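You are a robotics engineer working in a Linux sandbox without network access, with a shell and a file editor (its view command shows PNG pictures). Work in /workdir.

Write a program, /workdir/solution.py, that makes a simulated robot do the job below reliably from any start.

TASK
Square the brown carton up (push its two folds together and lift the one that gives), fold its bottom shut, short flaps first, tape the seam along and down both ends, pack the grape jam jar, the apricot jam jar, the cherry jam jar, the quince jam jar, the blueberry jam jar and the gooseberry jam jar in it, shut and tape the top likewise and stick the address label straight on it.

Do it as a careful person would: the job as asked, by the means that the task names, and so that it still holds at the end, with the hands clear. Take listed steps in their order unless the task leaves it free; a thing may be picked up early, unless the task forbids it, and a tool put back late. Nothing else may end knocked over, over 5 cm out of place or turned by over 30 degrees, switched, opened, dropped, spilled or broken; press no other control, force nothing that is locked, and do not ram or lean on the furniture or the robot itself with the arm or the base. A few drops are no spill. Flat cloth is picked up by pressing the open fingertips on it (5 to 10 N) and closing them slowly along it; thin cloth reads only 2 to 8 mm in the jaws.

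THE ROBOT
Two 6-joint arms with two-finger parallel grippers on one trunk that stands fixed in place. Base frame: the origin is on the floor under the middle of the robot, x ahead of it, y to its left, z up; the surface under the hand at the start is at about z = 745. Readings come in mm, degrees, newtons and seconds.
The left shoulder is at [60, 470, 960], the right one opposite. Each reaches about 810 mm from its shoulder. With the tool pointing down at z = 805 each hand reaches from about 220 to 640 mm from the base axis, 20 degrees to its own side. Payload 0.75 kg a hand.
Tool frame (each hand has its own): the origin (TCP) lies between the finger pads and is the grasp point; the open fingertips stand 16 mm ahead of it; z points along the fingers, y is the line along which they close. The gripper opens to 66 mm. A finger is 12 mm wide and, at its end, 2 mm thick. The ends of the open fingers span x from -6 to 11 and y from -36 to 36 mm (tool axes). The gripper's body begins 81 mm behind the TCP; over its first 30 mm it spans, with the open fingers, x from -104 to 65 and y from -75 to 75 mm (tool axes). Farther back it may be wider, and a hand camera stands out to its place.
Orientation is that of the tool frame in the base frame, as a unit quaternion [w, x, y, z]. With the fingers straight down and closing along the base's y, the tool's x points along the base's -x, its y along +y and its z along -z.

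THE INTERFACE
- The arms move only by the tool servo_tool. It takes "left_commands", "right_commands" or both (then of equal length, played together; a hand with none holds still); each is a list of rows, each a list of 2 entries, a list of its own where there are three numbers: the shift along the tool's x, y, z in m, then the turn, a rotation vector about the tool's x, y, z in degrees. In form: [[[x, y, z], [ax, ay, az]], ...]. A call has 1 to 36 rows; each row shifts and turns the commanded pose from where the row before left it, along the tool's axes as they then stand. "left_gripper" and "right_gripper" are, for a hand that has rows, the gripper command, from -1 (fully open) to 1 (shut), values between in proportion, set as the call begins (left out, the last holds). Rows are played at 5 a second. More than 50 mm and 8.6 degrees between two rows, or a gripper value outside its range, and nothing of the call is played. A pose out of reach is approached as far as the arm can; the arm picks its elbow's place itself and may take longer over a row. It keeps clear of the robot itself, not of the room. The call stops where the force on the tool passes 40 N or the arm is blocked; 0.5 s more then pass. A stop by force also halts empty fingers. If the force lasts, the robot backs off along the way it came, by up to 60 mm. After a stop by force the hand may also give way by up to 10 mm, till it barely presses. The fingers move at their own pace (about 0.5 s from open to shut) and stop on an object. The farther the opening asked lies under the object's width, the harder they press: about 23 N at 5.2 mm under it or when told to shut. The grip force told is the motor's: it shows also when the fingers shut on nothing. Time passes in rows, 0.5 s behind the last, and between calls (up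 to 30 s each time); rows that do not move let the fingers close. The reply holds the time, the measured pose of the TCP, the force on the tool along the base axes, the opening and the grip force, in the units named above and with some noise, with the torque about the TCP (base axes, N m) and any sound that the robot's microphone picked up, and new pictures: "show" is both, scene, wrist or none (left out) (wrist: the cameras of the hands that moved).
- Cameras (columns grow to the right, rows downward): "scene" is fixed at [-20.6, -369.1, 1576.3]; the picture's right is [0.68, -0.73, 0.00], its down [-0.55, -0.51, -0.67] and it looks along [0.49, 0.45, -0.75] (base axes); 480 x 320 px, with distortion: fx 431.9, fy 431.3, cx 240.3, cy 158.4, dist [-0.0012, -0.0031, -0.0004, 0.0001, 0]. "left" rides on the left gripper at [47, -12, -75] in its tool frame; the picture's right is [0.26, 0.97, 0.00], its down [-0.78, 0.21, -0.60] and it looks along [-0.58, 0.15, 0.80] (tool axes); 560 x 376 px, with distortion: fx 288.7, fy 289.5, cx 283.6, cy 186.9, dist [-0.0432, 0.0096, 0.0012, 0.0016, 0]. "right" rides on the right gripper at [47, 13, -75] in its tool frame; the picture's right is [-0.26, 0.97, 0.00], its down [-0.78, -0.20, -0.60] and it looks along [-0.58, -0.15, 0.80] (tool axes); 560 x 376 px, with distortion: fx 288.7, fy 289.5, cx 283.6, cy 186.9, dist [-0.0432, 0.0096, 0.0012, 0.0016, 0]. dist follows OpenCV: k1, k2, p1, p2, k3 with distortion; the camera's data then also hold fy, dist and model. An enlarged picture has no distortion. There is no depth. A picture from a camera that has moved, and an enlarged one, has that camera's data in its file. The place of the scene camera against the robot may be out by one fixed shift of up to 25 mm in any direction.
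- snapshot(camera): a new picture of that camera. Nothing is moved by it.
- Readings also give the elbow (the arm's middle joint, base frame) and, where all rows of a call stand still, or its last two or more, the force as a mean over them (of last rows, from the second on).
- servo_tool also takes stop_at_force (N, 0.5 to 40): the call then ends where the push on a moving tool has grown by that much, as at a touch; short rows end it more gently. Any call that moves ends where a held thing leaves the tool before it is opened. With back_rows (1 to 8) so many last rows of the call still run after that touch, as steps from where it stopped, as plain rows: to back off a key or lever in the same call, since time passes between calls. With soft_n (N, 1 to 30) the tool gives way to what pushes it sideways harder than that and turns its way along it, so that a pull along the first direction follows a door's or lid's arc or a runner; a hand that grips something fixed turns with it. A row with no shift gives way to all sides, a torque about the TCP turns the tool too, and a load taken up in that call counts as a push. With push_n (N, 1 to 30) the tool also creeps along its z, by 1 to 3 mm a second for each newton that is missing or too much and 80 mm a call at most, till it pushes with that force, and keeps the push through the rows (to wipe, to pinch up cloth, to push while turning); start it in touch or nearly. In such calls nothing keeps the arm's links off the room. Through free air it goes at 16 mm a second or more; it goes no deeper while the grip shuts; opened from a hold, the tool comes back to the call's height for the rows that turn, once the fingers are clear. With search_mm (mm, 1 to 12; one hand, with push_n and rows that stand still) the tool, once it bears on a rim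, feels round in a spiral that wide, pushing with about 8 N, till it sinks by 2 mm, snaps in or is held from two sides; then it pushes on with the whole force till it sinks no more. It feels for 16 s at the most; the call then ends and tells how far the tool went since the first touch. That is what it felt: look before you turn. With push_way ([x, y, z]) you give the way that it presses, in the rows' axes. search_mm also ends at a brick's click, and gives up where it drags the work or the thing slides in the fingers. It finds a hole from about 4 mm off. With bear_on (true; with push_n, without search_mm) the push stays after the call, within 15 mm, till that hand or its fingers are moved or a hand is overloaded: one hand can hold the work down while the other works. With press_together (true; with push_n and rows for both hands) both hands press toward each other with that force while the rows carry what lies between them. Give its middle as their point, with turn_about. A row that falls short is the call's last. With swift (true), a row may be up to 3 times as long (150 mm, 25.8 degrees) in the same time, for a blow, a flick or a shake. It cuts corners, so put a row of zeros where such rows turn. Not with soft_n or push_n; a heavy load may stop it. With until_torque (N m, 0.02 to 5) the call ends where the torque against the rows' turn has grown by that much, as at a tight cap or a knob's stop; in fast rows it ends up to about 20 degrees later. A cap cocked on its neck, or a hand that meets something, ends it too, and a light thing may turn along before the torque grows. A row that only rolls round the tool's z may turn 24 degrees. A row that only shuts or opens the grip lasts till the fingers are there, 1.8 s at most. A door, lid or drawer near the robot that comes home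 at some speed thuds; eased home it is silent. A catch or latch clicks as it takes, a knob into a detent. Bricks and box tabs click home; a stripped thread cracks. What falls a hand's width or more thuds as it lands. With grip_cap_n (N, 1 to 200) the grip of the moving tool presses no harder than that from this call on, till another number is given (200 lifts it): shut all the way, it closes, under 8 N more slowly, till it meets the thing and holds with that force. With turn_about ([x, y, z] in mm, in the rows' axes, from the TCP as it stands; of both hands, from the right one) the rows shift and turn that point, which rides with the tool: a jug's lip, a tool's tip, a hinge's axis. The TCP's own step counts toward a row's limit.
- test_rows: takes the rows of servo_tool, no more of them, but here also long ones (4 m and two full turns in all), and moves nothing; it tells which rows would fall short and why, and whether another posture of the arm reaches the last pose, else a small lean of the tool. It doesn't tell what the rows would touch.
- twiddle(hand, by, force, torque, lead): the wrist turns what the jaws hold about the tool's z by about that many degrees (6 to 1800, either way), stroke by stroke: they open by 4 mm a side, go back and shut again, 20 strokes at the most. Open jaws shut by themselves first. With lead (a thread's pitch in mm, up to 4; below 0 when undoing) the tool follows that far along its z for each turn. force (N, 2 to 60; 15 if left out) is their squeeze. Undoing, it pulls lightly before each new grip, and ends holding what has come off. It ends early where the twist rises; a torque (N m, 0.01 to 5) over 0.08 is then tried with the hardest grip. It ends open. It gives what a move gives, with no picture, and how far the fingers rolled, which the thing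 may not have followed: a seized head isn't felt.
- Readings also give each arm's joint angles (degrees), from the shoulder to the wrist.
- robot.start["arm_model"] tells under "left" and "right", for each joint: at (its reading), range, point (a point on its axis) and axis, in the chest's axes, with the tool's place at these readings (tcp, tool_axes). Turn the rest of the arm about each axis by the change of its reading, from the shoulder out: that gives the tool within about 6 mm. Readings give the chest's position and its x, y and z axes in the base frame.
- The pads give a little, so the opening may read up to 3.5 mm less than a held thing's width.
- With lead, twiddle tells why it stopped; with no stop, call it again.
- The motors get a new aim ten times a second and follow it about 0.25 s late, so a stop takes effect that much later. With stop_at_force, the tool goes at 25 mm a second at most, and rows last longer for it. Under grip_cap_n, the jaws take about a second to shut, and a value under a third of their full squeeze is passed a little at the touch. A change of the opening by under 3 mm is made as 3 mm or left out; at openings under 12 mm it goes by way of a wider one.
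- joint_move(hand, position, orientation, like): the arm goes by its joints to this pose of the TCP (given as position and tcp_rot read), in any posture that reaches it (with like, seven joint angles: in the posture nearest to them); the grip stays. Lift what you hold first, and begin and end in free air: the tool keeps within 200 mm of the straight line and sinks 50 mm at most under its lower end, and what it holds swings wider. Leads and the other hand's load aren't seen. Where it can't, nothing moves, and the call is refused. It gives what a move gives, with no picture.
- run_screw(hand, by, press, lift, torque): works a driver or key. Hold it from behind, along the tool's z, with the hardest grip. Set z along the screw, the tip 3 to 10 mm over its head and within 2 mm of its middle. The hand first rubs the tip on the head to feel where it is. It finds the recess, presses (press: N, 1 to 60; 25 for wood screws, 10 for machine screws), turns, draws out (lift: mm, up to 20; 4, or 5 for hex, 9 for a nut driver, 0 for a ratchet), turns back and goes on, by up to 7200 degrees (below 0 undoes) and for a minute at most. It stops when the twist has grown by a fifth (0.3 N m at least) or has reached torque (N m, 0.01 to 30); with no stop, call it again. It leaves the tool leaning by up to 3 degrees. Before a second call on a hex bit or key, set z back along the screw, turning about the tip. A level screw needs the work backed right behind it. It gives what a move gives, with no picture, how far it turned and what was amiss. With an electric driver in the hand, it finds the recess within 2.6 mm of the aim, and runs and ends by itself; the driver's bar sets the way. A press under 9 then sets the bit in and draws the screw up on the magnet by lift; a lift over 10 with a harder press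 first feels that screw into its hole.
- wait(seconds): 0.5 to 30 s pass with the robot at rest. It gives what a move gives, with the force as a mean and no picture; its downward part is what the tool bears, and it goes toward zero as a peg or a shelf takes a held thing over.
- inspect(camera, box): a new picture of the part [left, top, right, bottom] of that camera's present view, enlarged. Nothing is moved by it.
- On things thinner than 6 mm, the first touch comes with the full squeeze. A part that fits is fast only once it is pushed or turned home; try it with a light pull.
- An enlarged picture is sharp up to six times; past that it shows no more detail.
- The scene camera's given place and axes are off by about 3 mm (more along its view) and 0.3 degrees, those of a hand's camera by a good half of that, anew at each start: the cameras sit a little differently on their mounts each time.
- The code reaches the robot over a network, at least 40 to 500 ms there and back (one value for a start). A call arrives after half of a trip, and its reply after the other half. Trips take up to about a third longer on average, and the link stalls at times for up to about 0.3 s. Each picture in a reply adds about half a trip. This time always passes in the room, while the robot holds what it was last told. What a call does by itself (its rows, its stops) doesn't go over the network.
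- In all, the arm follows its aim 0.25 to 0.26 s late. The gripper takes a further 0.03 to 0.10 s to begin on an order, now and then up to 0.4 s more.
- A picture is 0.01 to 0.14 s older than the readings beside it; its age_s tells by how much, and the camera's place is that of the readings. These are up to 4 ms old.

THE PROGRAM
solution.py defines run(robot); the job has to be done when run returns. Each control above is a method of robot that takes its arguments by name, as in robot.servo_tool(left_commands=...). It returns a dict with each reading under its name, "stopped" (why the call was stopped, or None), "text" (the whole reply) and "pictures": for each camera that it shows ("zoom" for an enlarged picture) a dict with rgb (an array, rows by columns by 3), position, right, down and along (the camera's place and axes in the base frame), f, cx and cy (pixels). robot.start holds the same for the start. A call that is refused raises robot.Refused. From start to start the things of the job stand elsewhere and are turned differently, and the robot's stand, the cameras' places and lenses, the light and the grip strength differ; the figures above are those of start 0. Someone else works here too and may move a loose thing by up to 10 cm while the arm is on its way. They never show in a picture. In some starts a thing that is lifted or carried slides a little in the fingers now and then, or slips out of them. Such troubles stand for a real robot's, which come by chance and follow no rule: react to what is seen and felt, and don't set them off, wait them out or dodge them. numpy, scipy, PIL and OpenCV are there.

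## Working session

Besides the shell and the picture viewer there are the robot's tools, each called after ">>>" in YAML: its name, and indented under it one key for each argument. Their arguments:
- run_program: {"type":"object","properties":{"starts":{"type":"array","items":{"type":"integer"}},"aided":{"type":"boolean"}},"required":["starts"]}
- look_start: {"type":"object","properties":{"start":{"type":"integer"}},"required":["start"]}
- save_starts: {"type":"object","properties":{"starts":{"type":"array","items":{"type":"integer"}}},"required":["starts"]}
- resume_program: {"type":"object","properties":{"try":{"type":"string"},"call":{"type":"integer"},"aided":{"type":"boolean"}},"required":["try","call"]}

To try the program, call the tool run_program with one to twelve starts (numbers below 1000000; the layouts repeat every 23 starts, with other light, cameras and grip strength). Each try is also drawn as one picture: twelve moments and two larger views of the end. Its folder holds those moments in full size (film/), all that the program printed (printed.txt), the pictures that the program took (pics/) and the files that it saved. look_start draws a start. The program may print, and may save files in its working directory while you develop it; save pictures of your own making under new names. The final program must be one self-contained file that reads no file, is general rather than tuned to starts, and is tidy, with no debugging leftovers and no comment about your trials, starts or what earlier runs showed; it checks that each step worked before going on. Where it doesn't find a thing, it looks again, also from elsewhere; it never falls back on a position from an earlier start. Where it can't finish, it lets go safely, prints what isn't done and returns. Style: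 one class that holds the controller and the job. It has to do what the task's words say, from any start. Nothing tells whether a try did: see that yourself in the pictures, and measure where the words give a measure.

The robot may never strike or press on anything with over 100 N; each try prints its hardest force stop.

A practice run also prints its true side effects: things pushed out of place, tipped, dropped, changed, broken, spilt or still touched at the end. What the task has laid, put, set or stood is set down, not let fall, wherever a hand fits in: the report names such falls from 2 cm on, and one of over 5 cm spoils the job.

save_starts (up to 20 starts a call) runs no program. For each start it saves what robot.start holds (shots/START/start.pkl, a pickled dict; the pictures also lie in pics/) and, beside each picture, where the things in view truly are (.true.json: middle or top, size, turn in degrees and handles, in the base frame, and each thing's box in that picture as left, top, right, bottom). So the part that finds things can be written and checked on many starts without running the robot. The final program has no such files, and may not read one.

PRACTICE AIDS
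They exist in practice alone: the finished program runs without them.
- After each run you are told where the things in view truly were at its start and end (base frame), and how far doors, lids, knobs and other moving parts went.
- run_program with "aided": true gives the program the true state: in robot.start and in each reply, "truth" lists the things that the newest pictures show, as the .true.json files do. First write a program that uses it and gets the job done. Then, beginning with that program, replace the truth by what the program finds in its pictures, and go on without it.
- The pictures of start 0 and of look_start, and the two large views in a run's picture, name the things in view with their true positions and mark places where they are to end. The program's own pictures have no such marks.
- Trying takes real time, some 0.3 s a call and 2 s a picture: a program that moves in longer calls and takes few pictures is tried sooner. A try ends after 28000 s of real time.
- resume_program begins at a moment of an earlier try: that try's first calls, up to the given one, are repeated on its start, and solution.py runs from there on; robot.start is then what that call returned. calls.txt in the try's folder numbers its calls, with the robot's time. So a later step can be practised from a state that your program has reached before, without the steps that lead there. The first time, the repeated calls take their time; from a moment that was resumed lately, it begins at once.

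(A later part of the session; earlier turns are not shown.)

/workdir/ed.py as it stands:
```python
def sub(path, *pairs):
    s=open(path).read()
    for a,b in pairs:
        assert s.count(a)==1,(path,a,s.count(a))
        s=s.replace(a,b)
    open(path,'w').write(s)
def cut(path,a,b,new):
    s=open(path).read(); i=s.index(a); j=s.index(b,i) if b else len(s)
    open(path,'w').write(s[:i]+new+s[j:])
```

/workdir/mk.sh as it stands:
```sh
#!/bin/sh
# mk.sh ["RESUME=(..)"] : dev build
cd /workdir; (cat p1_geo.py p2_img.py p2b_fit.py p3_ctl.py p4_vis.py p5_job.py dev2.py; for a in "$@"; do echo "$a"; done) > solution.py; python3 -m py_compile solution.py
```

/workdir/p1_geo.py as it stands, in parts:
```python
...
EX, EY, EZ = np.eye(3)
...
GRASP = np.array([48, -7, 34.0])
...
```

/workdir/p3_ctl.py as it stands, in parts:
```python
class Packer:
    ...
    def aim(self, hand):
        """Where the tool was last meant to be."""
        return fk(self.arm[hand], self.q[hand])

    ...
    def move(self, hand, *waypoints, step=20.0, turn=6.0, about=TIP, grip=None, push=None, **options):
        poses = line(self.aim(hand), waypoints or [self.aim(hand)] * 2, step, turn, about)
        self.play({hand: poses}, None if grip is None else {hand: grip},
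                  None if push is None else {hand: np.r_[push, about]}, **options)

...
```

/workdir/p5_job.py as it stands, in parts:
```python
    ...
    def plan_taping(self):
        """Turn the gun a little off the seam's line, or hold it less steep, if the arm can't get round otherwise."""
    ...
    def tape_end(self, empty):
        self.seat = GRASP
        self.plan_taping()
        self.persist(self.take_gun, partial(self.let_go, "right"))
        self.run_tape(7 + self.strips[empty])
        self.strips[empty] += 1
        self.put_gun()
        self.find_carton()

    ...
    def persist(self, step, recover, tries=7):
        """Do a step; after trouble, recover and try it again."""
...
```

```bash
cd /workdir && cat p4_vis.py
```

```text
    # ------------------------------------------------------------------ cameras

    def view(self, hand):
        """A new picture of a hand's camera, with the camera put where it truly is."""
        picture = self.call("snapshot", camera=hand)["pictures"][hand]
        axes = Rotation.from_matrix(np.c_[picture["right"], picture["down"], picture["along"]]).as_matrix()
        p, R = self.read_pose(hand)
        view = {key: picture[key] for key in ("rgb", "f", "fy", "cx", "cy", "dist")}
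        view.update(hand=hand, q=self.read_joints(hand), in_tool=((picture["position"] - p) @ R, R.T @ axes),
                    tool=self.measured(hand), arm=self.other_arm(hand), tint=self.tint[hand],
                    clear=clear_of_fingers(picture["rgb"]))
        view["C"], view["R"] = camera_pose(view, self.errors[hand])
        return view

    def survey(self):
        """Pictures of the whole table from both hands, in varied postures."""
        stations = [(350, 420, 1070, 0, 15, 0), (420, 560, 1080, 75, 8, 0), (340, 240, 1060, 25, 15, 0),
                    (330, 190, 1050, 95, 0, 0), (250, 310, 960, 110, 30, -40), (430, 140, 920, 0, -20, -30),
                    (290, 20, 1030, -10, 40, 50), (400, 40, 980, -80, 40, 50), (280, 290, 1040, -30, 40, 30)]
        views = []
        for hand in HANDS:
            self.park(hand)
        for hand, s in SIDE.items():
            for x, y, z, yaw, pitch, roll in stations:
                self.go(hand, (vec(x, -s * y, z), down(s * yaw, pitch, s * roll)))
                views.append(self.view(hand))
            self.park(hand)
        return views

    def calibrate(self, views, pairs, rays, blocks=()):
        """Find the errors of both arms and their cameras that make all views agree.

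        The marks that the pairs of rays go to lie on the table or on top of the blocks.
        """
        spread = np.tile([2, 0.4, 0.4, 3, 3, 3, 1.8, 1.8, 1.8, 0.18, 0.18, 0.18, 0.2, 0.2], 2)

        def on_table(x):
            errors = dict(zip(HANDS, x.reshape(2, -1)))
            C, R = (np.array(a)[pairs] for a in zip(*[camera_pose(view, errors[view["hand"]]) for view in views]))
            ways = np.einsum("nkij,nkj->nki", R, rays)
            ways /= -ways[..., 2:]
            return C + ways * (C[..., 2:] - TABLE), ways

        def misfit(x):
            gap, parallax = (a[:, 0, :2] - a[:, 1, :2] for a in on_table(x))
            return (gap - heights[:, None] * parallax).ravel()

        x, heights = np.concatenate([self.errors[hand] for hand in HANDS]), np.zeros(len(pairs))
        places, ways = on_table(x)
        for height in np.arange(0, 78, 0.5) if blocks else ():
            heights[gaps((places - height * ways).mean(1), blocks) <= 0.25] = height
        for scale in (4, 2, 1.5, 1, 1, 1, 1) if blocks else (30, 15, 8, 5, 4, 3, 3):
            r = misfit(x)
            J = np.array([misfit(x + d) - r for d in np.eye(len(x)) * 1e-3]).T / 1e-3
            weighted = J.T * (0.1 / (scale**2 + (r * r).reshape(-1, 2).sum(1).repeat(2)))
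            x = x - np.linalg.solve(weighted @ J + np.diag(spread**-2), weighted @ r + x / spread**2)
        self.note("calibrated", len(pairs), np.median(abs(misfit(x))).round(2), x.reshape(2, -1).round(2).tolist())
        if blocks and np.median(abs(misfit(x))) > 1.2:
            raise RuntimeError("the pictures don't agree")
        for hand, errors in zip(HANDS, x.reshape(2, -1)):
            self.q[hand] = self.q[hand] + (errors - self.errors[hand])[:6]
            self.errors[hand], self.arm[hand] = errors, arm_at(hand, errors[12:])
        for view in views:
            view["C"], view["R"] = camera_pose(view, self.errors[view["hand"]])

    def look(self, hand, target, yaw, rises=(60, 70, 50), distances=(340, 300, 400)):
        """A view of the target from about this direction, as near to it as suits the arm."""
        poses = [looking(hand, target, yaw + turn, rise, distance) for turn in (0, 20, -20, 40, -40, 70, -70)
                 for distance in distances for rise in rises]
        options = [(pose,) for pose in poses if off_shoulder(hand, pose) > 150]
        self.go(hand, self.plan(hand, lambda pose: pose, options, [()], self.around(hand))())
        if self.last[hand + "_gripper_width"] < 60:
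            self.grip(hand, 66)
        return self.view(hand)

    def put(self, name, place):
        self.places[name], self.things[name] = place, bulk(name, place)

    def sight(self, name, views, guess, span, turns=(0,), spread=(10, 10, 6), lead=None, least=0.33):
        """Search the views for a thing round the guess, and tell whether it was found."""
        taken = [place for other, place in self.places.items() if other != name and {name, other} <= set(JARS)]
        place, support = locate(views, *LOOKS[name], guess, spread, span, turns, lead=lead, taken=taken)
        self.note_sight(name, place, support)
        if borne_out(support) > least:
            self.put(name, place)
        return borne_out(support) > least

    def sight_all(self, views):
        """Search the survey for all things, each in its part of the table; lids least like the card come first."""
        self.places, missing = {}, []
        for name in sorted(JARS, key=lambda name: -abs(HUES[name][0] - HUES["apricot"][0])):
            guess = np.mean([*self.places.values()] or [vec(440, 330, LID_LEVEL)], 0)
            if not self.sight(name, views, guess, 290 - 25 * len(self.places), spread=(10, 10, 0)):
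                missing.append(name)
        missing += [name for name, x, y, span, turns in (("tape gun", 330, -450, 200, range(-40, 41, 8)),
                                                         ("label", 480, -260, 200, range(-60, 61, 10)))
                    if not self.sight(name, [view for view in views if view["hand"] == "right"], vec(x, y, 0), span, turns)]
        if missing:
            raise RuntimeError("not to be seen: " + ", ".join(missing))
        jars = np.array([self.places[name][:2] for name in JARS])
        guess = vec(*np.median(jars, 0), yaw_of(np.linalg.svd(jars - jars.mean(0))[2][0]))
        if not self.sight("board", views, guess, 40, range(-30, 31, 10)):
            self.put("board", guess)
        if not self.sight("leaflet", views[::2], vec(630, 0, 0), 120, range(-24, 25, 6), (20, 20, 8)):
            self.put("leaflet", vec(590, 0, 0))
        flat, _ = locate(views[2::3] + views[6::9], "card", plates, carton(400, 0, 0, 90, 2), FLAT_SPREAD, 170,
                         range(-90, 90, 8))
        self.box = max((flat, changed(flat, yaw=wrap(flat[2] + 180))), key=partial(slots_in, views))

    def find_things(self):
        """Survey the table, calibrate the arms on its grain, and find everything on it."""
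        views = self.survey()
        marks = common_marks(views)
        self.calibrate(views, *marks)
        for hand in HANDS:
            self.tint[hand][:] = table_tint([view for view in views if view["hand"] == hand])
        self.sight_all(views)
        self.calibrate(views, *marks, self.fixed("tape gun", "leaflet", "unseen")[1:] + plates(self.box))
        self.sight_all(views)
        self.things.pop("unseen", None)
        self.find_carton()

    def find(self, hand, name, yaw, aside=(0, 0, 0), least=0.33, **options):
        """Look at a thing, and from elsewhere too, until it is seen twice at one place."""
        views = []
        for turn, span, turned in ((0, 110, 32), (50, 110, 32), (-50, 160, 64), (0, 220, 96), (50, 220, 96)):
            before, turns = self.places[name], (0,) if name in JARS else range(-turned, turned + 1, 8)
            views.append(self.look(hand, vec(*before[:2], TABLE + 60) + aside, yaw + turn, **options))
            seen = self.sight(name, views[-2:], before, span, turns, lead=1, least=least)
            if seen and abs(self.places[name] - before).max() < 7:
                return
        raise RuntimeError(f"the {name} isn't to be seen")

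    def find_jar(self, name):
        """Look from several sides at a jar that may have fallen, until its state is found twice alike."""
        state, views = vec(*self.places[name][:2], 0, TABLE, 0), []
        taken = [self.places[other] for other in JARS if other != name]
        for turn, distance in ((0, 400), (60, 300), (-60, 300), (100, 280), (-100, 280), (0, 260)):
            target = vec(*state[:2], TABLE + 30)
            yaw = yaw_of(target - self.arm["left"][1]) + turn
            views.append(self.look("left", target, yaw, (48, 58, 68), (distance, distance + 50)))
            before, (state, sureness) = state, locate_jar(views[-4:], name, state, 100 + 25 * len(views), taken)
            self.note_jar(name, views, state, sureness)
            if sureness < 0.36:
                state = before
            elif len(views) > 2 and np.linalg.norm(jar_middle(state) - jar_middle(before)) < 7 and state[4] == before[4]:
                self.put(name, jar_middle(state) + JAR_HEIGHT / 2 * EZ)
                return state
        raise RuntimeError(f"the {name} jam jar isn't to be seen")

    def find_carton(self, *guesses, hands=HANDS, thorough=False):
        """Look at the carton, which should be near one of these states; if it isn't, look from more sides and search."""
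        guesses = guesses or [self.box]
        self.box = guesses[0]
        for hand in hands:
            self.park(hand)
        views, others = [self.view(hand) for hand in hands], self.fixed("leaflet")[1:]
        found = fit_carton(views, guesses, others)
        if (thorough or borne_out(found[1]) < 0.55 or abs(found[0] - self.box)[:2].max() > 45
                or min(abs(found[0] - guess)[5:9].max() for guess in guesses) > 30):
            self.box = changed(found[0], upper=guesses[0][5:9])
            for hand in hands:
                views.append(self.look(hand, carton_pose(self.box)[0], 45 * SIDE[hand], (55, 45), (450, 400)))
                self.park(hand)
            found = fit_carton(views, [self.box, found[0], *guesses], others)
        if borne_out(found[1]) < 0.52:
            found = likeliest([found, fit_carton(views, postures(found[0]), others, 170, range(-180, 180, 10))], 15)
        self.note_box(views, guesses, *found)
        if borne_out(found[1]) < 0.38:
            self.box = guesses[0]
            raise RuntimeError("the carton isn't to be seen")
        self.box = plainest(found[0])
        if self.box[4] < 15:
            ways = [changed(self.box, yaw=wrap(self.box[2] + turn)) for turn in (0, 180)]
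            self.box = max(ways, key=lambda way: slots_in(views, way) + 0.1 * cos(way[2] - guesses[0][2]))

    def check_place(self, name, before, place, support, least=0.37, within=7):
        """Have a thing looked for that doesn't seem to be at its place, unless it has just been found there again."""
        doubted = self.doubts.pop(name, before + 99)
        if abs(place - before)[:3].max() < within and (support - least).sum() > -0.5:
            return place
        if abs(doubted - before)[:3].max() < 5:
            return before
        self.doubts[name] = before
        raise RuntimeError(f"the {name} isn't where it was")

    def confirm(self, *hands, within=7):
        """Just before a touch: the carton's state, if it is still where it was seen."""
        views, flat = [self.view(hand) for hand in hands or HANDS], self.box[4] <= 15
        spread = FLAT_SPREAD if flat else carton_spread(self.box)
        found = locate(views, "card", plates, self.box, spread, 110, (0, -12, 12), self.fixed("leaflet")[1:], 8)
        self.note_box(views, [self.box], *found)
        return self.check_place("carton", self.box, *found, 0.25, 13 if flat else within)

    def confirm_thing(self, hand, name):
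        """Likewise for another thing."""
        found = fit([self.view(hand)], *LOOKS[name], self.places[name], (5, 5, 0.5) if name in JARS else (2, 2, 2))
        self.note_sight(name, *found)
        return self.check_place(name, self.places[name], *found)
```

```bash
cd /workdir && cat dev2.py | head -175; cat dry.py | head -80
```

```text
from scipy.optimize import least_squares
import resource, pickle, traceback, copy, time, os, sys
np.set_printoptions(precision=1, suppress=True, linewidth=250)
WALLS = ('front', 'right', 'back', 'left')
def short(t): return t['name'].replace('brown carton ', '').replace(' jam jar', '')
def true_tube(T):
    """middle, axes (u, n, w) and skew from truth parts"""
    def res(x):
        K = rot(x[3:6]); u, n, w = K.T; s = u*cos(x[6]) + n*sin(x[6]); A = x[:3] - 100*u - 70*s
        P = [A, A+200*u, A+200*u+140*s, A+140*s, A]; o = []
        for k, name in enumerate(WALLS):
            d = unit(P[k+1]-P[k]); m = np.cross(w, d); c = (P[k]+P[k+1])/2 - 1.75*m
            t = T.get('brown carton' if k == 0 else name+' wall')
            if t: o += list(c - t['centre'])
            if t and k: o += list(30*(w - t['axis'])) + [2*((180-x[6] if k == 2 else x[6]) - t['now'])]
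            for e, sg in (('bottom', 1), ('top', -1)):
                t = T.get(f'{name} {e} flap')
                if t:
                    pv = c + sg*HINGE[k % 2]*w
                    o += list(pv - t['pivot']) + list(.5*(pv + 35.5*(sg*w*cos(t['now']) + m*sin(t['now'])) - t['centre'])) + list(30*(-sg*d - t['axis']))
        return np.array(o)
    if len(res(np.zeros(7))) < 15: return None
    for v in ([90,0,0], [0,0,0], [180,0,0], [-90,0,0], [0,0,120], [0,170,0], [60,60,60]):
        s = least_squares(res, np.r_[350, 0, 800, v, 60], max_nfev=60)
        if np.sqrt(np.mean(s.fun**2)) < 1.5: return s.x[:3], rot(s.x[3:6]), s.x[6]
def true_state(T, guess):
    fit = true_tube(T)
    if fit is None: return None
    M, K, th = fit; G = rot(EZ, guess[2]) @ rot(EX, guess[3]); out = []
    for S, order, flip in (((1,1,1), (0,1,2,3), 0), ((-1,-1,1), (2,3,0,1), 0), ((1,-1,-1), (2,1,0,3), 1), ((-1,1,-1), (0,3,2,1), 1)):
        A = K*S; yaw = yaw_of(A[:, 0]); roll = np.degrees(np.arctan2(A[2, 1], A[2, 2]))
        fl = [T.get(f'{WALLS[k]} {e} flap', {}).get('now', guess[5+4*i+j]) for i, e in enumerate(('top', 'bottom') if flip else ('bottom', 'top')) for j, k in enumerate(order)]
        out.append((np.trace(G.T @ A), vec(*M[:2], guess[2]+wrap(yaw-guess[2]), roll, 180-th if flip else th, *fl), M[2], np.degrees(np.arcsin(A[2, 0]))))
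    return max(out, key=lambda o: o[0])[1:]
def fmt(s): return ' '.join(f'{x:.0f}' for x in s[:2]) + ' y%.1f r%.0f k%.1f [' % tuple(s[2:5]) + ' '.join(f'{x:.0f}' for x in s[5:9]) + '|' + ' '.join(f'{x:.0f}' for x in s[9:]) + ']'
class Dev(Packer):
    SKIP = ('robot', 'last', 'f', 'LOG', 'ST', 'n', 'DATA', 'fresh', 't0', 'last_view', 'troubles', 'stage', 'surveyed', 'way_back')
    def __init__(s, robot):
        s.f = open('log.txt', 'w'); s.LOG = []; s.ST = {}; s.n = 0; s.T = {}; s.fresh = {}; s.DATA = []; s.stage = ''; s.quiet = 0; s.troubles = 0; s.t0 = time.time()
        s.dry = getattr(robot, 'dry', False) is True
        super().__init__(robot); s.absorb(robot.start)
        if 'RESUME' in globals() and not s.dry:
            s.n, S = pickle.load(open('/workdir/runs/'+RESUME[0]+'/st.pkl', 'rb'))[RESUME[1]]; s.__dict__.update(S)
            if 'AT' in globals():
                s.n = AT[0]; s.box = carton(*AT[1])
                for h in HANDS: s.resync(h)
                s.find_carton()
    def absorb(s, r):
        if r.get('truth') is not None and r.get('pictures'):
            s.fresh = {short(t): t for t in r['truth']}
            for n, t in s.fresh.items():
                if n in s.T and (n in JARS or n in ('red tape gun', 'label feeder', 'jam jar board', 'jam parcel leaflet')) and not s.way_back and t['centre'][2] < 790 and s.T[n]['centre'][2] < 790 and np.linalg.norm(vec(*t['centre'])-s.T[n]['centre']) > 8: s.note('MOVED', n, s.T[n]['centre'], t['centre'], s.T[n].get('yaw'), t.get('yaw'), 'call', s.n)
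            s.T.update(s.fresh)
    def mark(s, name):
        s.ST[name] = (s.n, copy.deepcopy({k: v for k, v in s.__dict__.items() if k not in s.SKIP and not callable(v)}))
        pickle.dump(s.ST, open('st.pkl', 'wb')); s.note('MARK', name, 'call', s.n, 't%.0f' % s.last['t'], 'cpu%.0f' % time.process_time(), 'mb%d' % (resource.getrusage(0).ru_maxrss/1024))
    def note(s, *a):
        if str(a[0]) != 'choose' or not s.quiet: print(*a, file=s.f, flush=True)
    def opening(s, *a):
        s.quiet += 1; r = super().opening(*a); s.quiet -= 1; return r
    def choose(s, *a, **k):
        s.quiet += 1; r = super().choose(*a, **k); s.quiet -= 1; return r
    def plan(s, hand, *a, **k):
        maker, value = s.choose(hand, *a, **k)
        if value < 8: s.note('  PLAN', hand, sys._getframe(1).f_code.co_name, round(value), [x for x in maker.args if np.isscalar(x)])
        if value < -8: raise RuntimeError(f"the {hand} hand has no room")
        return maker
    def call(s, tool, **a):
        r = super().call(tool, **a); s.n += 1; s.absorb(r)
        if tool in ('servo_tool', 'joint_move') and not s.dry:
            hands = [h for h in HANDS if h+'_commands' in a or a.get('hand') == h]
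            o = f"{s.n} {sys._getframe(1).f_code.co_name[0]}{s.where()}"
            for h in hands: o += f" |{h[0]} {s.measured(h)[0].round()} e{s.lag(h).round(1)} F{np.array(r[h+'_ft_force']).round()} w{r[h+'_gripper_width']:.0f}"
            if r.get('stopped'): o += ' STOP ' + r['stopped'][:130]
            if 'out of reach' in r['text']: o += ' TEXT ' + r['text'][r['text'].find('out of reach')-20:][:260].replace('\n', ' ')
            if r.get('heard'): o += ' HEARD ' + str(r['heard'])
            s.note('.' + ' '.join(o.replace('. ', ' ').replace('.]', ']').replace('-0 ', '0 ').replace('-0]', '0]').split()).replace('[ ', '['))
        return r
    def where(s):
        f = sys._getframe(2)
        while f.f_code.co_name in ('play', 'move', 'swing', 'go', 'shift', 'grip', 'move_both', 'go_both', 'call', 'roll'): f = f.f_back
        return f' {f.f_code.co_name}:{f.f_lineno}'
    def view(s, hand):
        if s.dry: return {'hand': hand}
        v = super().view(hand); v['truth'] = s.fresh; v['n'] = s.n; v['arms'] = {h: (s.arm[h], s.read_joints(h)+s.errors[h][:6], s.last[h+'_gripper_width']) for h in HANDS}
        s.last_view = v; return v
    def scene(s):
        s.call('snapshot', camera='scene'); return s.fresh
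    def keep(s, kind, views, **k):
        s.DATA.append(dict(kind=kind, stage=s.stage, n=s.n, views=[{**{k: x for k, x in v.items() if k not in ('colour', 'likeness')}, 'rgb': cv2.imencode('.png', v['rgb'])[1], 'clear': None} for v in views], things=copy.deepcopy(s.things), **k))
    def truth_of(s, views):
        T = {}
        for v in views: T.update(v['truth'])
        return T
    def aided(s): return s.robot.start.get('truth') is not None or bool(s.T)
    def note_box(s, views, guesses, x, support):
        true = None; by = sys._getframe(1).f_code.co_name
        if s.aided(): true = true_state({**s.scene(), **s.truth_of(views)}, x); true = true and true[0]
        s.keep('carton', views, guesses=list(guesses), true=true, by=by, found=x)
        e = '' if true is None else ' err ' + ' '.join('%.0f' % v for v in (x-true)[:9])
        bad = true is not None and (abs(x-true)[:5].max() > 6 or abs(x-true)[5:9].max() > 12) or borne_out(support) < 0.55
        s.note('  BOX' if by == 'find_carton' else '  CONF' if bad else '.conf', fmt(x), '%.2f/%d' % (borne_out(support), len(support)) + (e if bad or by == 'find_carton' else ''))
    def note_views(s, kind, views): s.keep(kind, views, box=s.box)
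    def note_sight(s, name, x, support):
        t = s.T.get({'tape gun': 'red tape gun', 'label': 'address label'}.get(name, name)); e = ''
        if t and name not in ('board', 'leaflet'):
            true = vec(*t['handles'][0][:2], t['yaw']) if name == 'tape gun' else vec(*t['centre'][:2], t['yaw']+90 if name == 'label' else t['centre'][2]+28.5)
            e = 'err ' + ' '.join('%.0f' % v for v in x-true)
        by = sys._getframe(2).f_code.co_name; quiet = by in ('sight_all', '<listcomp>') or (borne_out(support) > .5 and (not e or abs(x-true).max() < 7))
        if by not in ('sight_all', '<listcomp>'): s.keep('sight', [s.last_view], name=name, found=x, true=t, by=by)
        s.note('.see' if quiet else '  SEE', by, name, ' '.join('%.0f' % v for v in x), '%.2f/%d' % (borne_out(support), len(support)), e)
    def note_jar(s, name, views, x, support):
        t = s.fresh.get(name) if s.aided() else None
        s.keep('jar', views[-1:], name=name, found=x, true=t, k=len(views), places=dict(s.places))
        s.note('  JAR', name, len(views), jar_middle(x).round(), 'yaw %.0f tilt %.0f' % (x[2], x[4]), '%.2f' % support, *(('err', (jar_middle(x)-t['centre']).round(), 'true tilt', t['tilt'], t['yaw']) if t else ()))
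    def note_seat(s, seat, support):
        s.keep('seat', [s.last_view], found=seat); g = s.aided() and s.scene().get('red tape gun'); e = ''
        if g:
            p, R = s.measured('right'); H = (vec(*g['handles'][0])-p) @ R; d = down(0, -34) @ ((vec(*g['centre'])-p) @ R - H)
            pitch = 34 + np.degrees(np.arctan2(-d[2], d[0])); e = 'true %s %.1f' % ((-down(0, -pitch) @ H).round(), pitch)
        s.note('  seat', seat, '%.2f' % borne_out(support), e)
    def note_trouble(s, e):
        s.note('TROUBLE', '/'.join(f'{x.name}:{x.lineno}' for x in traceback.extract_tb(e.__traceback__)[1:][-4:]), str(e)[:150], 'call', s.n); s.note_state()
        s.troubles += 1
        if s.troubles >= globals().get('MAXTROUBLE', 8): raise KeyError('enough')
    def note_state(s):
        if not s.aided() or s.box is None: return
        t = true_state(s.scene(), s.box); s.note('.state' if sys._getframe(1).f_code.co_name != 'note_trouble' else '  state', 'none' if t is None else fmt(t[0]) + ' z%.0f p%.0f' % (t[1]-TABLE, t[2]))
    def survey(s):
        views = super().survey(); s.surveyed = views; return views
    def find_things(s):
        try: super().find_things()
        finally: s.keep('survey', s.__dict__.pop('surveyed', []), errors=copy.deepcopy(s.errors), true=dict(s.T))
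    def note_roller(s, top, u):
        g = s.aided() and s.scene().get('red tape gun')
        if not g: return
        grasp = seat_of(s.seat)
        H, C = vec(*g['handles'][0]), vec(*g['centre']); p, R = s.measured('right'); Z = R @ grasp[1].T @ EZ; d = unit(C-H); Z = unit(Z-d*(d@Z))
        X = rot(Z, -10.4) @ d; P = C + 141.5*X - 51*np.cross(Z, X); A = np.c_[u, np.cross(EZ, u), EZ]; P0 = p + R @ grasp[1].T @ (ROLLER - grasp[0])
        t = true_state(s.fresh, s.box); T = top if t is None else vec(*t[0][:2], t[1]+50.25)
        s.note('.   roller', ((P-T) @ A).round(), 'vs model', ((P-P0) @ A).round(), 'box', ((T-top) @ A).round())
    def note_jars(s):
        if not s.aided(): return
        s.view('left'); M, u, w = s.upright()
        s.note('.jars', *[f"{n[:3]}{((vec(*t['centre'])-vec(*M[:2], TABLE)) @ np.c_[u, w, EZ]).round().astype(int).tolist()}t{t['tilt']}" for n, t in s.fresh.items() if n in JARS and np.linalg.norm(t['centre']-M) < 110])
    def note_label(s, place, support):
        M, u, w = s.upright(); s.keep('label', [s.last_view], box=s.box, found=place)
        o = ('  label', ((vec(*place[:2], 0)-M) @ np.c_[u, w]).round(), round(place[2]-s.box[2]), '%.2f' % borne_out(support))
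        if s.aided():
            s.scene(); L = s.T['address label']
            o += ('true', ((vec(*L['centre'])-M) @ np.c_[u, w, EZ]).round(), 'yaw', round(wrap(L['yaw']+90-s.box[2])), 'tilt', L['tilt'], L['foot_top_z'])
        s.note(*o)
    def steps(s):
        steps = list(enumerate(super().steps()))
        if 'RESUME' in globals():
            first = RESUME[1]
            if isinstance(first, str): first = 2 if first == 'shut1' else 10; steps[first] = (first, ('tape', lambda e=first == 2, once=[1]: (once and once.pop() and s.tape_end(e), s.close_end(e))))
            steps = steps[first:]
        def wrapped(k, name, step):
            if s.stage != name: s.stage = name; s.note('==', k, name); s.mark(k)
            if k >= globals().get('UNTIL', 99): raise KeyError('until')
            step()
        return [(name, partial(wrapped, k, name, step)) for k, (name, step) in steps]
def run(robot):
    b = Dev(robot)
    try: b.work(); b.note('END t%.0f calls %d real %.0f cpu %.0f' % (b.last['t'], b.n, time.time()-b.t0, time.process_time()))
    except Exception as e: b.note('EXC', '/'.join(f'{x.name}:{x.lineno}' for x in traceback.extract_tb(e.__traceback__)[2:]), repr(e)); print('EXC', b.stage, repr(e))
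    pickle.dump(b.DATA, open('data.pkl', 'wb'))
    return b
"""kinematic dry run of the dev build on layouts"""
import pickle,os,sys,time,numpy as np
os.environ['OMP_NUM_THREADS']='1'
sys.path.insert(0,'/workdir')
from solution import *
import solution as S
class Fake:
    dry=True
    class Refused(Exception): pass
    def __init__(s,k): s.start=pickle.load(open(f'/workdir/shots/0/start.pkl','rb')); s.r=dict(s.start); s.b=None
    def reply(s,**a):
        b=s.b; st=[f.name for f in traceback.extract_stack()]
        for h in HANDS:
            p,R=fk(AS_READ[h],b.q[h]); x,y,z,w=Rotation.from_matrix(R).as_quat()
            s.r.update({h+'_position':p,h+'_tcp_rot':[w,x,y,z],h+'_joint angles':np.insert(b.q[h],2,0)})
            if h+'_gripper' in a: s.r[h+'_gripper_width']=max(33*(1-a[h+'_gripper']),3 if 'pinch' in st else 48 if 'grip_jar' in st else 20 if 'take_gun' in st else 3)
        return dict(s.r,stopped=None,text='',pictures={},heard='ripsnap')
    def __getattr__(s,k): return s.reply
class Dry(Dev):
    def find_things(s):
        T=s.L; r=s.rng; off=r.normal(0,3,2); N=lambda c: vec(*c[:2])+off
        for n in JARS: s.put(n,vec(*N(T[n]['centre']),LID_LEVEL))
        g=T['red tape gun']; s.put('tape gun',vec(*N(g['handles'][0]),g['yaw']))
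        g=T['address label']; s.put('label',vec(*N(g['centre']),g['yaw']+90))
        g=T['jam jar board']; s.put('board',vec(*N(g['centre']),g['yaw']+90))
        s.put('leaflet',s.leaf); s.things.pop('unseen')
        s.box=true_state(T,carton(400,0,T['brown carton']['yaw'],90,2))[0]; s.box[:2]+=off; s.box[5:]=0; s.note('FLAT',s.box[:5])
        for h in HANDS: s.park(h)
    def find(s,hand,name,yaw,aside=(0,0,0),least=0,**o): s.look(hand,vec(*s.places[name][:2],TABLE+60)+aside,yaw,**o)
    def find_jar(s,n): return vec(*s.places[n][:2],0,LID_LEVEL-5,0)
    def find_carton(s,*g,hands=HANDS,thorough=0):
        if g:
            by=sys._getframe(1).f_code.co_name; sd={'open_up':(10,8,5),'carry':(6,6,3),'slide':(4,2,1)}.get(by,(2,2,1))
            s.box=g[0].copy(); s.box[:3]+=s.rng.normal(0,1,3)*sd
        for h in hands: s.park(h)
        s.note('  BOX',fmt(s.box))
    def confirm(s,*h,**k): return s.box
    def confirm_thing(s,h,n): return s.places[n]
    def see_gun(s): pass
    def taped(s):
        M,u,v=s.upright()
        for hand in HANDS: end=SIDE[hand]*u; s.look(hand,M+50*EZ+80*end,yaw_of(-end)-30*SIDE[hand],(45,55),(280,240)); s.park(hand)
        return True
    def labelled(s): s.lab=getattr(s,'lab',0)+1; return s.lab>1
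    def aided(s): return False
    def mark(s,n): pass
    def bear(s,*a,**k): return np.zeros(3)
def leaf(k):
    if not os.path.exists(f'/workdir/truth/leaf{k}.pkl'):
        import vt; V,T=vt.surv(k); x,sup=locate(V[::2],'white',leaflet_shape,vec(630,0,0),(20,20,8),120,range(-24,25,6)); pickle.dump(x,open(f'/workdir/truth/leaf{k}.pkl','wb'))
    return pickle.load(open(f'/workdir/truth/leaf{k}.pkl','rb'))
def make(k):
    os.chdir('/workdir'); L=leaf(k%23); os.makedirs(f'/tmp/dry/{k}',exist_ok=True); os.chdir(f'/tmp/dry/{k}')
    f=Fake(k); b=Dry(f); f.b=b; b.L=pickle.load(open(f'/workdir/truth/{k%23}.pkl','rb')); b.rng=np.random.default_rng(k); b.leaf=L; return b
def one(k):
    t=time.time(); b=make(k); sys.stdout=open('/dev/null','w')
    try: b.work(); o='end'
    except Exception as e: o='' if 'until' in repr(e) else f'FAIL {b.stage}: {e!r} '+'/'.join(f'{x.name}:{x.lineno}' for x in traceback.extract_tb(e.__traceback__)[-3:])
    log=open('log.txt').read().split('\n'); out=[]
    for l in log:
        w=l.split()
        if not w: continue
        if w[0]=='TROUBLE': out.append('!'+w[1].split('/')[-2].split(':')[0]+'/'+w[1].split('/')[-1].split(':')[0])
        elif w[0]=='WAY': out.append('W')
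        elif w[0] in('GOAL','STAND','TURN','SHOVE','ROLL','righting','TIP','LABEL','PACK','SWERVE'): out.append('' if w[0] in('PACK','SWERVE') and float(w[-1])>=2 else w[0][:2]+(w[-1] if float(w[-1])<6 else ''))
        elif w[0]=='PLAN' and float(w[3])<0: out.append(w[2][:6]+w[3])
    return f'{k} {" ".join(out)} {o} {time.time()-t:.0f}s'
if __name__=='__main__':
    from multiprocessing import Pool
    with Pool(2) as p:
        for r in p.imap(one,[int(a) for a in sys.argv[1:]] or range(23)): print(r,flush=True)
```

```bash
cd /workdir && for r in runs/12[0-9]_*; do n=$(grep -c SHOVE $r/log.txt 2>/dev/null); [ "$n" != "0" ] && echo $r $n && grep -vE "^\." $r/log.txt | grep -B1 -A1 SHOVE | cut -c1-150; done 2>/dev/null | head -90
```

```text
runs/120_start60 1
MARK 3 call 355 t638 cpu78 mb256
SHOVE [ 11.  -12.4   0.   -3.4] (1, -20) 38
  BOX 335 13 y-35.1 r0 k92.9 [90 90 90 90|1 1 2 2] 0.76/409 err 1 4 0 0 0 -0 0 -0 0
runs/122_start77 1
MARK 3 call 449 t841 cpu76 mb248
SHOVE [ 7.9  2.3  0.  -3.6] (1, 0) 4
  BOX 333 9 y-34.0 r0 k92.5 [90 90 90 90|0 2 2 -0] 0.80/408 err 0 -2 0 -0 -0 -0 0 -0 0
runs/122_start89 1
MARK 3 call 367 t653 cpu72 mb251
SHOVE [15.2 -5.4  0.  -4.1] (1, 0) 4
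  BOX 332 11 y-34.7 r0 k94.0 [90 90 90 90|2 3 2 0] 0.80/420 err 4 1 0 -0 2 -0 0 -0 0
runs/122_start91 1
MARK 3 call 382 t750 cpu121 mb251
SHOVE [ 18.7 -13.3   0.   -2.6] (1, -20) 35
  BOX 331 14 y-34.4 r0 k93.5 [90 90 90 90|2 2 1 -0] 0.84/423 err 0 3 0 -0 1 -0 0 -0 0
runs/126_start190 1
MARK 3 call 367 t771 cpu100 mb251
SHOVE [25.9 -4.   0.  -4.2] (1, 0) 4
  BOX 331 11 y-34.5 r0 k93.5 [90 90 90 90|2 4 2 1] 0.73/410
runs/126_start192 1
MARK 3 call 291 t667 cpu72 mb246
SHOVE [ 17.7 -13.9   0.   -5. ] (1, -20) 35
  BOX 331 17 y-35.1 r0 k92.6 [90 90 90 90|1 4 2 -1] 0.79/400
runs/126_start200 1
  BOX 323 18 y-31.8 r0 k92.6 [90 90 90 90|1 2 2 -0] 0.84/387
SHOVE [11.9 -8.2  0.  -3.7] (1, -20) 38
  BOX 334 12 y-34.5 r0 k92.2 [90 90 90 90|1 2 2 -0] 0.84/401
runs/126_start202 10
  BOX 334 -2 y145.2 r0 k89.5 [-0 1 91 -1|1 2 2 0] 0.82/432
SHOVE [ 0.8 11.5  0.  -0.7] (1, 0) 4
  BOX 334 14 y-36.7 r0 k88.8 [88 -1 -2 2|2 0 1 2] 0.83/408
--
  BOX 321 -33 y-23.2 r0 k82.6 [92 -0 1 1|2 -1 1 2] 0.81/427
SHOVE [ 13.9  42.8   0.  -12.3] (1, -20) 34
  BOX 356 17 y-49.5 r0 k89.2 [91 -2 -2 -2|0 1 2 2] 0.84/427
SHOVE [-20.9  -7.4   0.   14. ] (1, -20) 46
  BOX 340 10 y-36.3 r0 k86.5 [86 -1 -3 -1|3 1 2 1] 0.80/428
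--
  BOX 324 -11 y-25.2 r0 k87.1 [83 -0 -2 -2|4 1 -0 1] 0.81/432
SHOVE [ 11.1  20.6   0.  -10.3] (1, -20) 36
  BOX 341 11 y-40.5 r0 k91.2 [90 -0 -3 -2|2 1 2 1] 0.83/434
SHOVE [-6.1 -1.2  0.   5. ] (1, -20) 46
  BOX 322 27 y-40.8 r0 k91.7 [91 88 -2 1|3 1 1 2] 0.79/438
SHOVE [ 13.4 -16.7   0.    5.3] (1, -20) 42
  BOX 323 21 y-34.3 r0 k89.5 [86 91 -2 3|3 -0 0 3] 0.81/417
--
  BOX 356 34 y-11.9 r0 k85.6 [67 86 49 3|3 1 1 3] 0.80/454
SHOVE [-20.6 -24.4   0.  -23.6] (1, -40) 13
  CONF 364 4 y1.5 r0 k83.8 [61 86 53 5|3 1 1 3] 0.27/242
--
  BOX 327 -3 y5.7 r0 k84.8 [-5 88 48 -2|2 3 1 5] 0.87/398
SHOVE [  8.2  13.    0.  -41.2] (1, 0) -999
TROUBLE wrapped:2495/close_end:2038/centre:1677/shove:1666 the hands have no room round the carton call 321
--
  BOX 327 -3 y5.7 r0 k84.6 [-5 90 48 -1|2 3 1 5] 0.86/397
SHOVE [  8.4  13.4   0.  -41.2] (1, 0) -999
TROUBLE wrapped:2495/close_end:2038/centre:1677/shove:1666 the hands have no room round the carton call 331
--
  BOX 327 -3 y5.9 r0 k84.6 [-4 90 48 -2|2 3 2 6] 0.86/391
SHOVE [  8.3  13.2   0.  -41.4] (1, 0) -999
TROUBLE wrapped:2495/close_end:2038/centre:1677/shove:1666 the hands have no room round the carton call 341
runs/129_start234 1
MARK 3 call 360 t718 cpu75 mb246
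SHOVE [11.2 -3.3  0.  -3.7] (1, -20) 38
  CONF 325 15 y-32.8 r0 k93.1 [90 90 90 90|2 4 1 1] 0.55/150
runs/129_start237 18
  BOX 299 31 y-37.2 r0 k92.0 [48 88 54 88|2 4 2 -0] 0.81/387
SHOVE [ 35.5 -20.8   0.    1.7] (1, -20) 30
  BOX 345 31 y-52.9 r0 k90.8 [48 86 48 87|2 3 2 -0] 0.82/503
SHOVE [-10.  -20.7   0.   17.4] (1, -20) 46
  BOX 347 -14 y-27.4 r0 k90.2 [51 86 46 87|2 4 2 1] 0.85/481
SHOVE [-11.6  23.8   0.   -8.1] (1, -20) 46
TROUBLE shove:1756/clasp:1729/confirm:1462/check_place:1454 the carton isn't where it was call 369
--
  BOX 321 -32 y-13.4 r0 k90.8 [49 87 52 87|2 5 2 1] 0.83/460
SHOVE [ 13.6  41.8   0.  -22.1] (1, -20) 32
  BOX 335 33 y-58.8 r0 k91.1 [48 87 48 85|1 3 4 -1] 0.79/520
SHOVE [  0.4 -22.7   0.   23.3] (1, -20) 45
  BOX 341 44 y-55.1 r0 k91.2 [48 86 47 87|1 3 4 -1] 0.80/510
SHOVE [ -6.5 -33.7   0.   19.6] (1, -20) 46
  BOX 342 33 y-52.1 r0 k91.1 [48 85 45 87|1 3 2 -0] 0.82/497
--
  BOX 355 11 y-51.8 r0 k90.9 [50 87 53 88|1 3 2 -0] 0.84/492
SHOVE [-20.4  -0.7   0.   16.3] (1, -20) 46
  BOX 347 -12 y-30.9 r0 k91.0 [48 87 50 87|2 3 2 0] 0.82/494
SHOVE [-11.8  21.9   0.   -4.6] (1, -20) 46
TROUBLE shove:1756/clasp:1729/confirm:1462/check_place:1454 the carton isn't where it was call 479
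--
  BOX 325 -28 y-18.9 r0 k90.8 [52 88 52 87|2 5 2 1] 0.83/465
```

```bash
cd /workdir && python3 - <<'E'
from ed import *
sub('p5_job.py',('''        self.seat = GRASP
        self.plan_taping()
        self.persist(self.take_gun, partial(self.let_go, "right"))
''','''        self.seat, holding = GRASP, self.aim("left")
        self.plan_taping()
        self.persist(self.take_gun, partial(self.let_go, "right"))
        self.move("left", holding, step=4, push=-25 * EZ)
'''))
E
./mk.sh "MAXTROUBLE=14" && time python3 dry.py 5 18 0 6 9 11
```

```text
5 GO2 W GO2 W GO2 ST TU RO1 RO1    ri TI ri       RO5 RO1 SW1   LA3 end 61s
18 GO W GO ST3 TU RO1 RO1    ri TI ri       RO5 RO1    LA3 end 16s
0 GO ST TU RO1 RO1    ri TI ri       RO1 RO1    LA3 end 16s
6 GO-4 W GO-4 W GO-4 ST TU RO1 RO1 SW0 SW0 SW0 ri TI ri       RO1 RO1    LA5 end 36s
9 GO W GO W GO ST TU TU TU RO1 RO1    ri TI ri  SH3      RO1 RO1    LA3 end 30s
11 GO ST3 TU TU TU RO1 RO1    ri TI ri TU TU       RO1 RO1 SW0   LA3 end 16s
real	1m32.409s
user	2m52.902s
sys	0m0.318s
```

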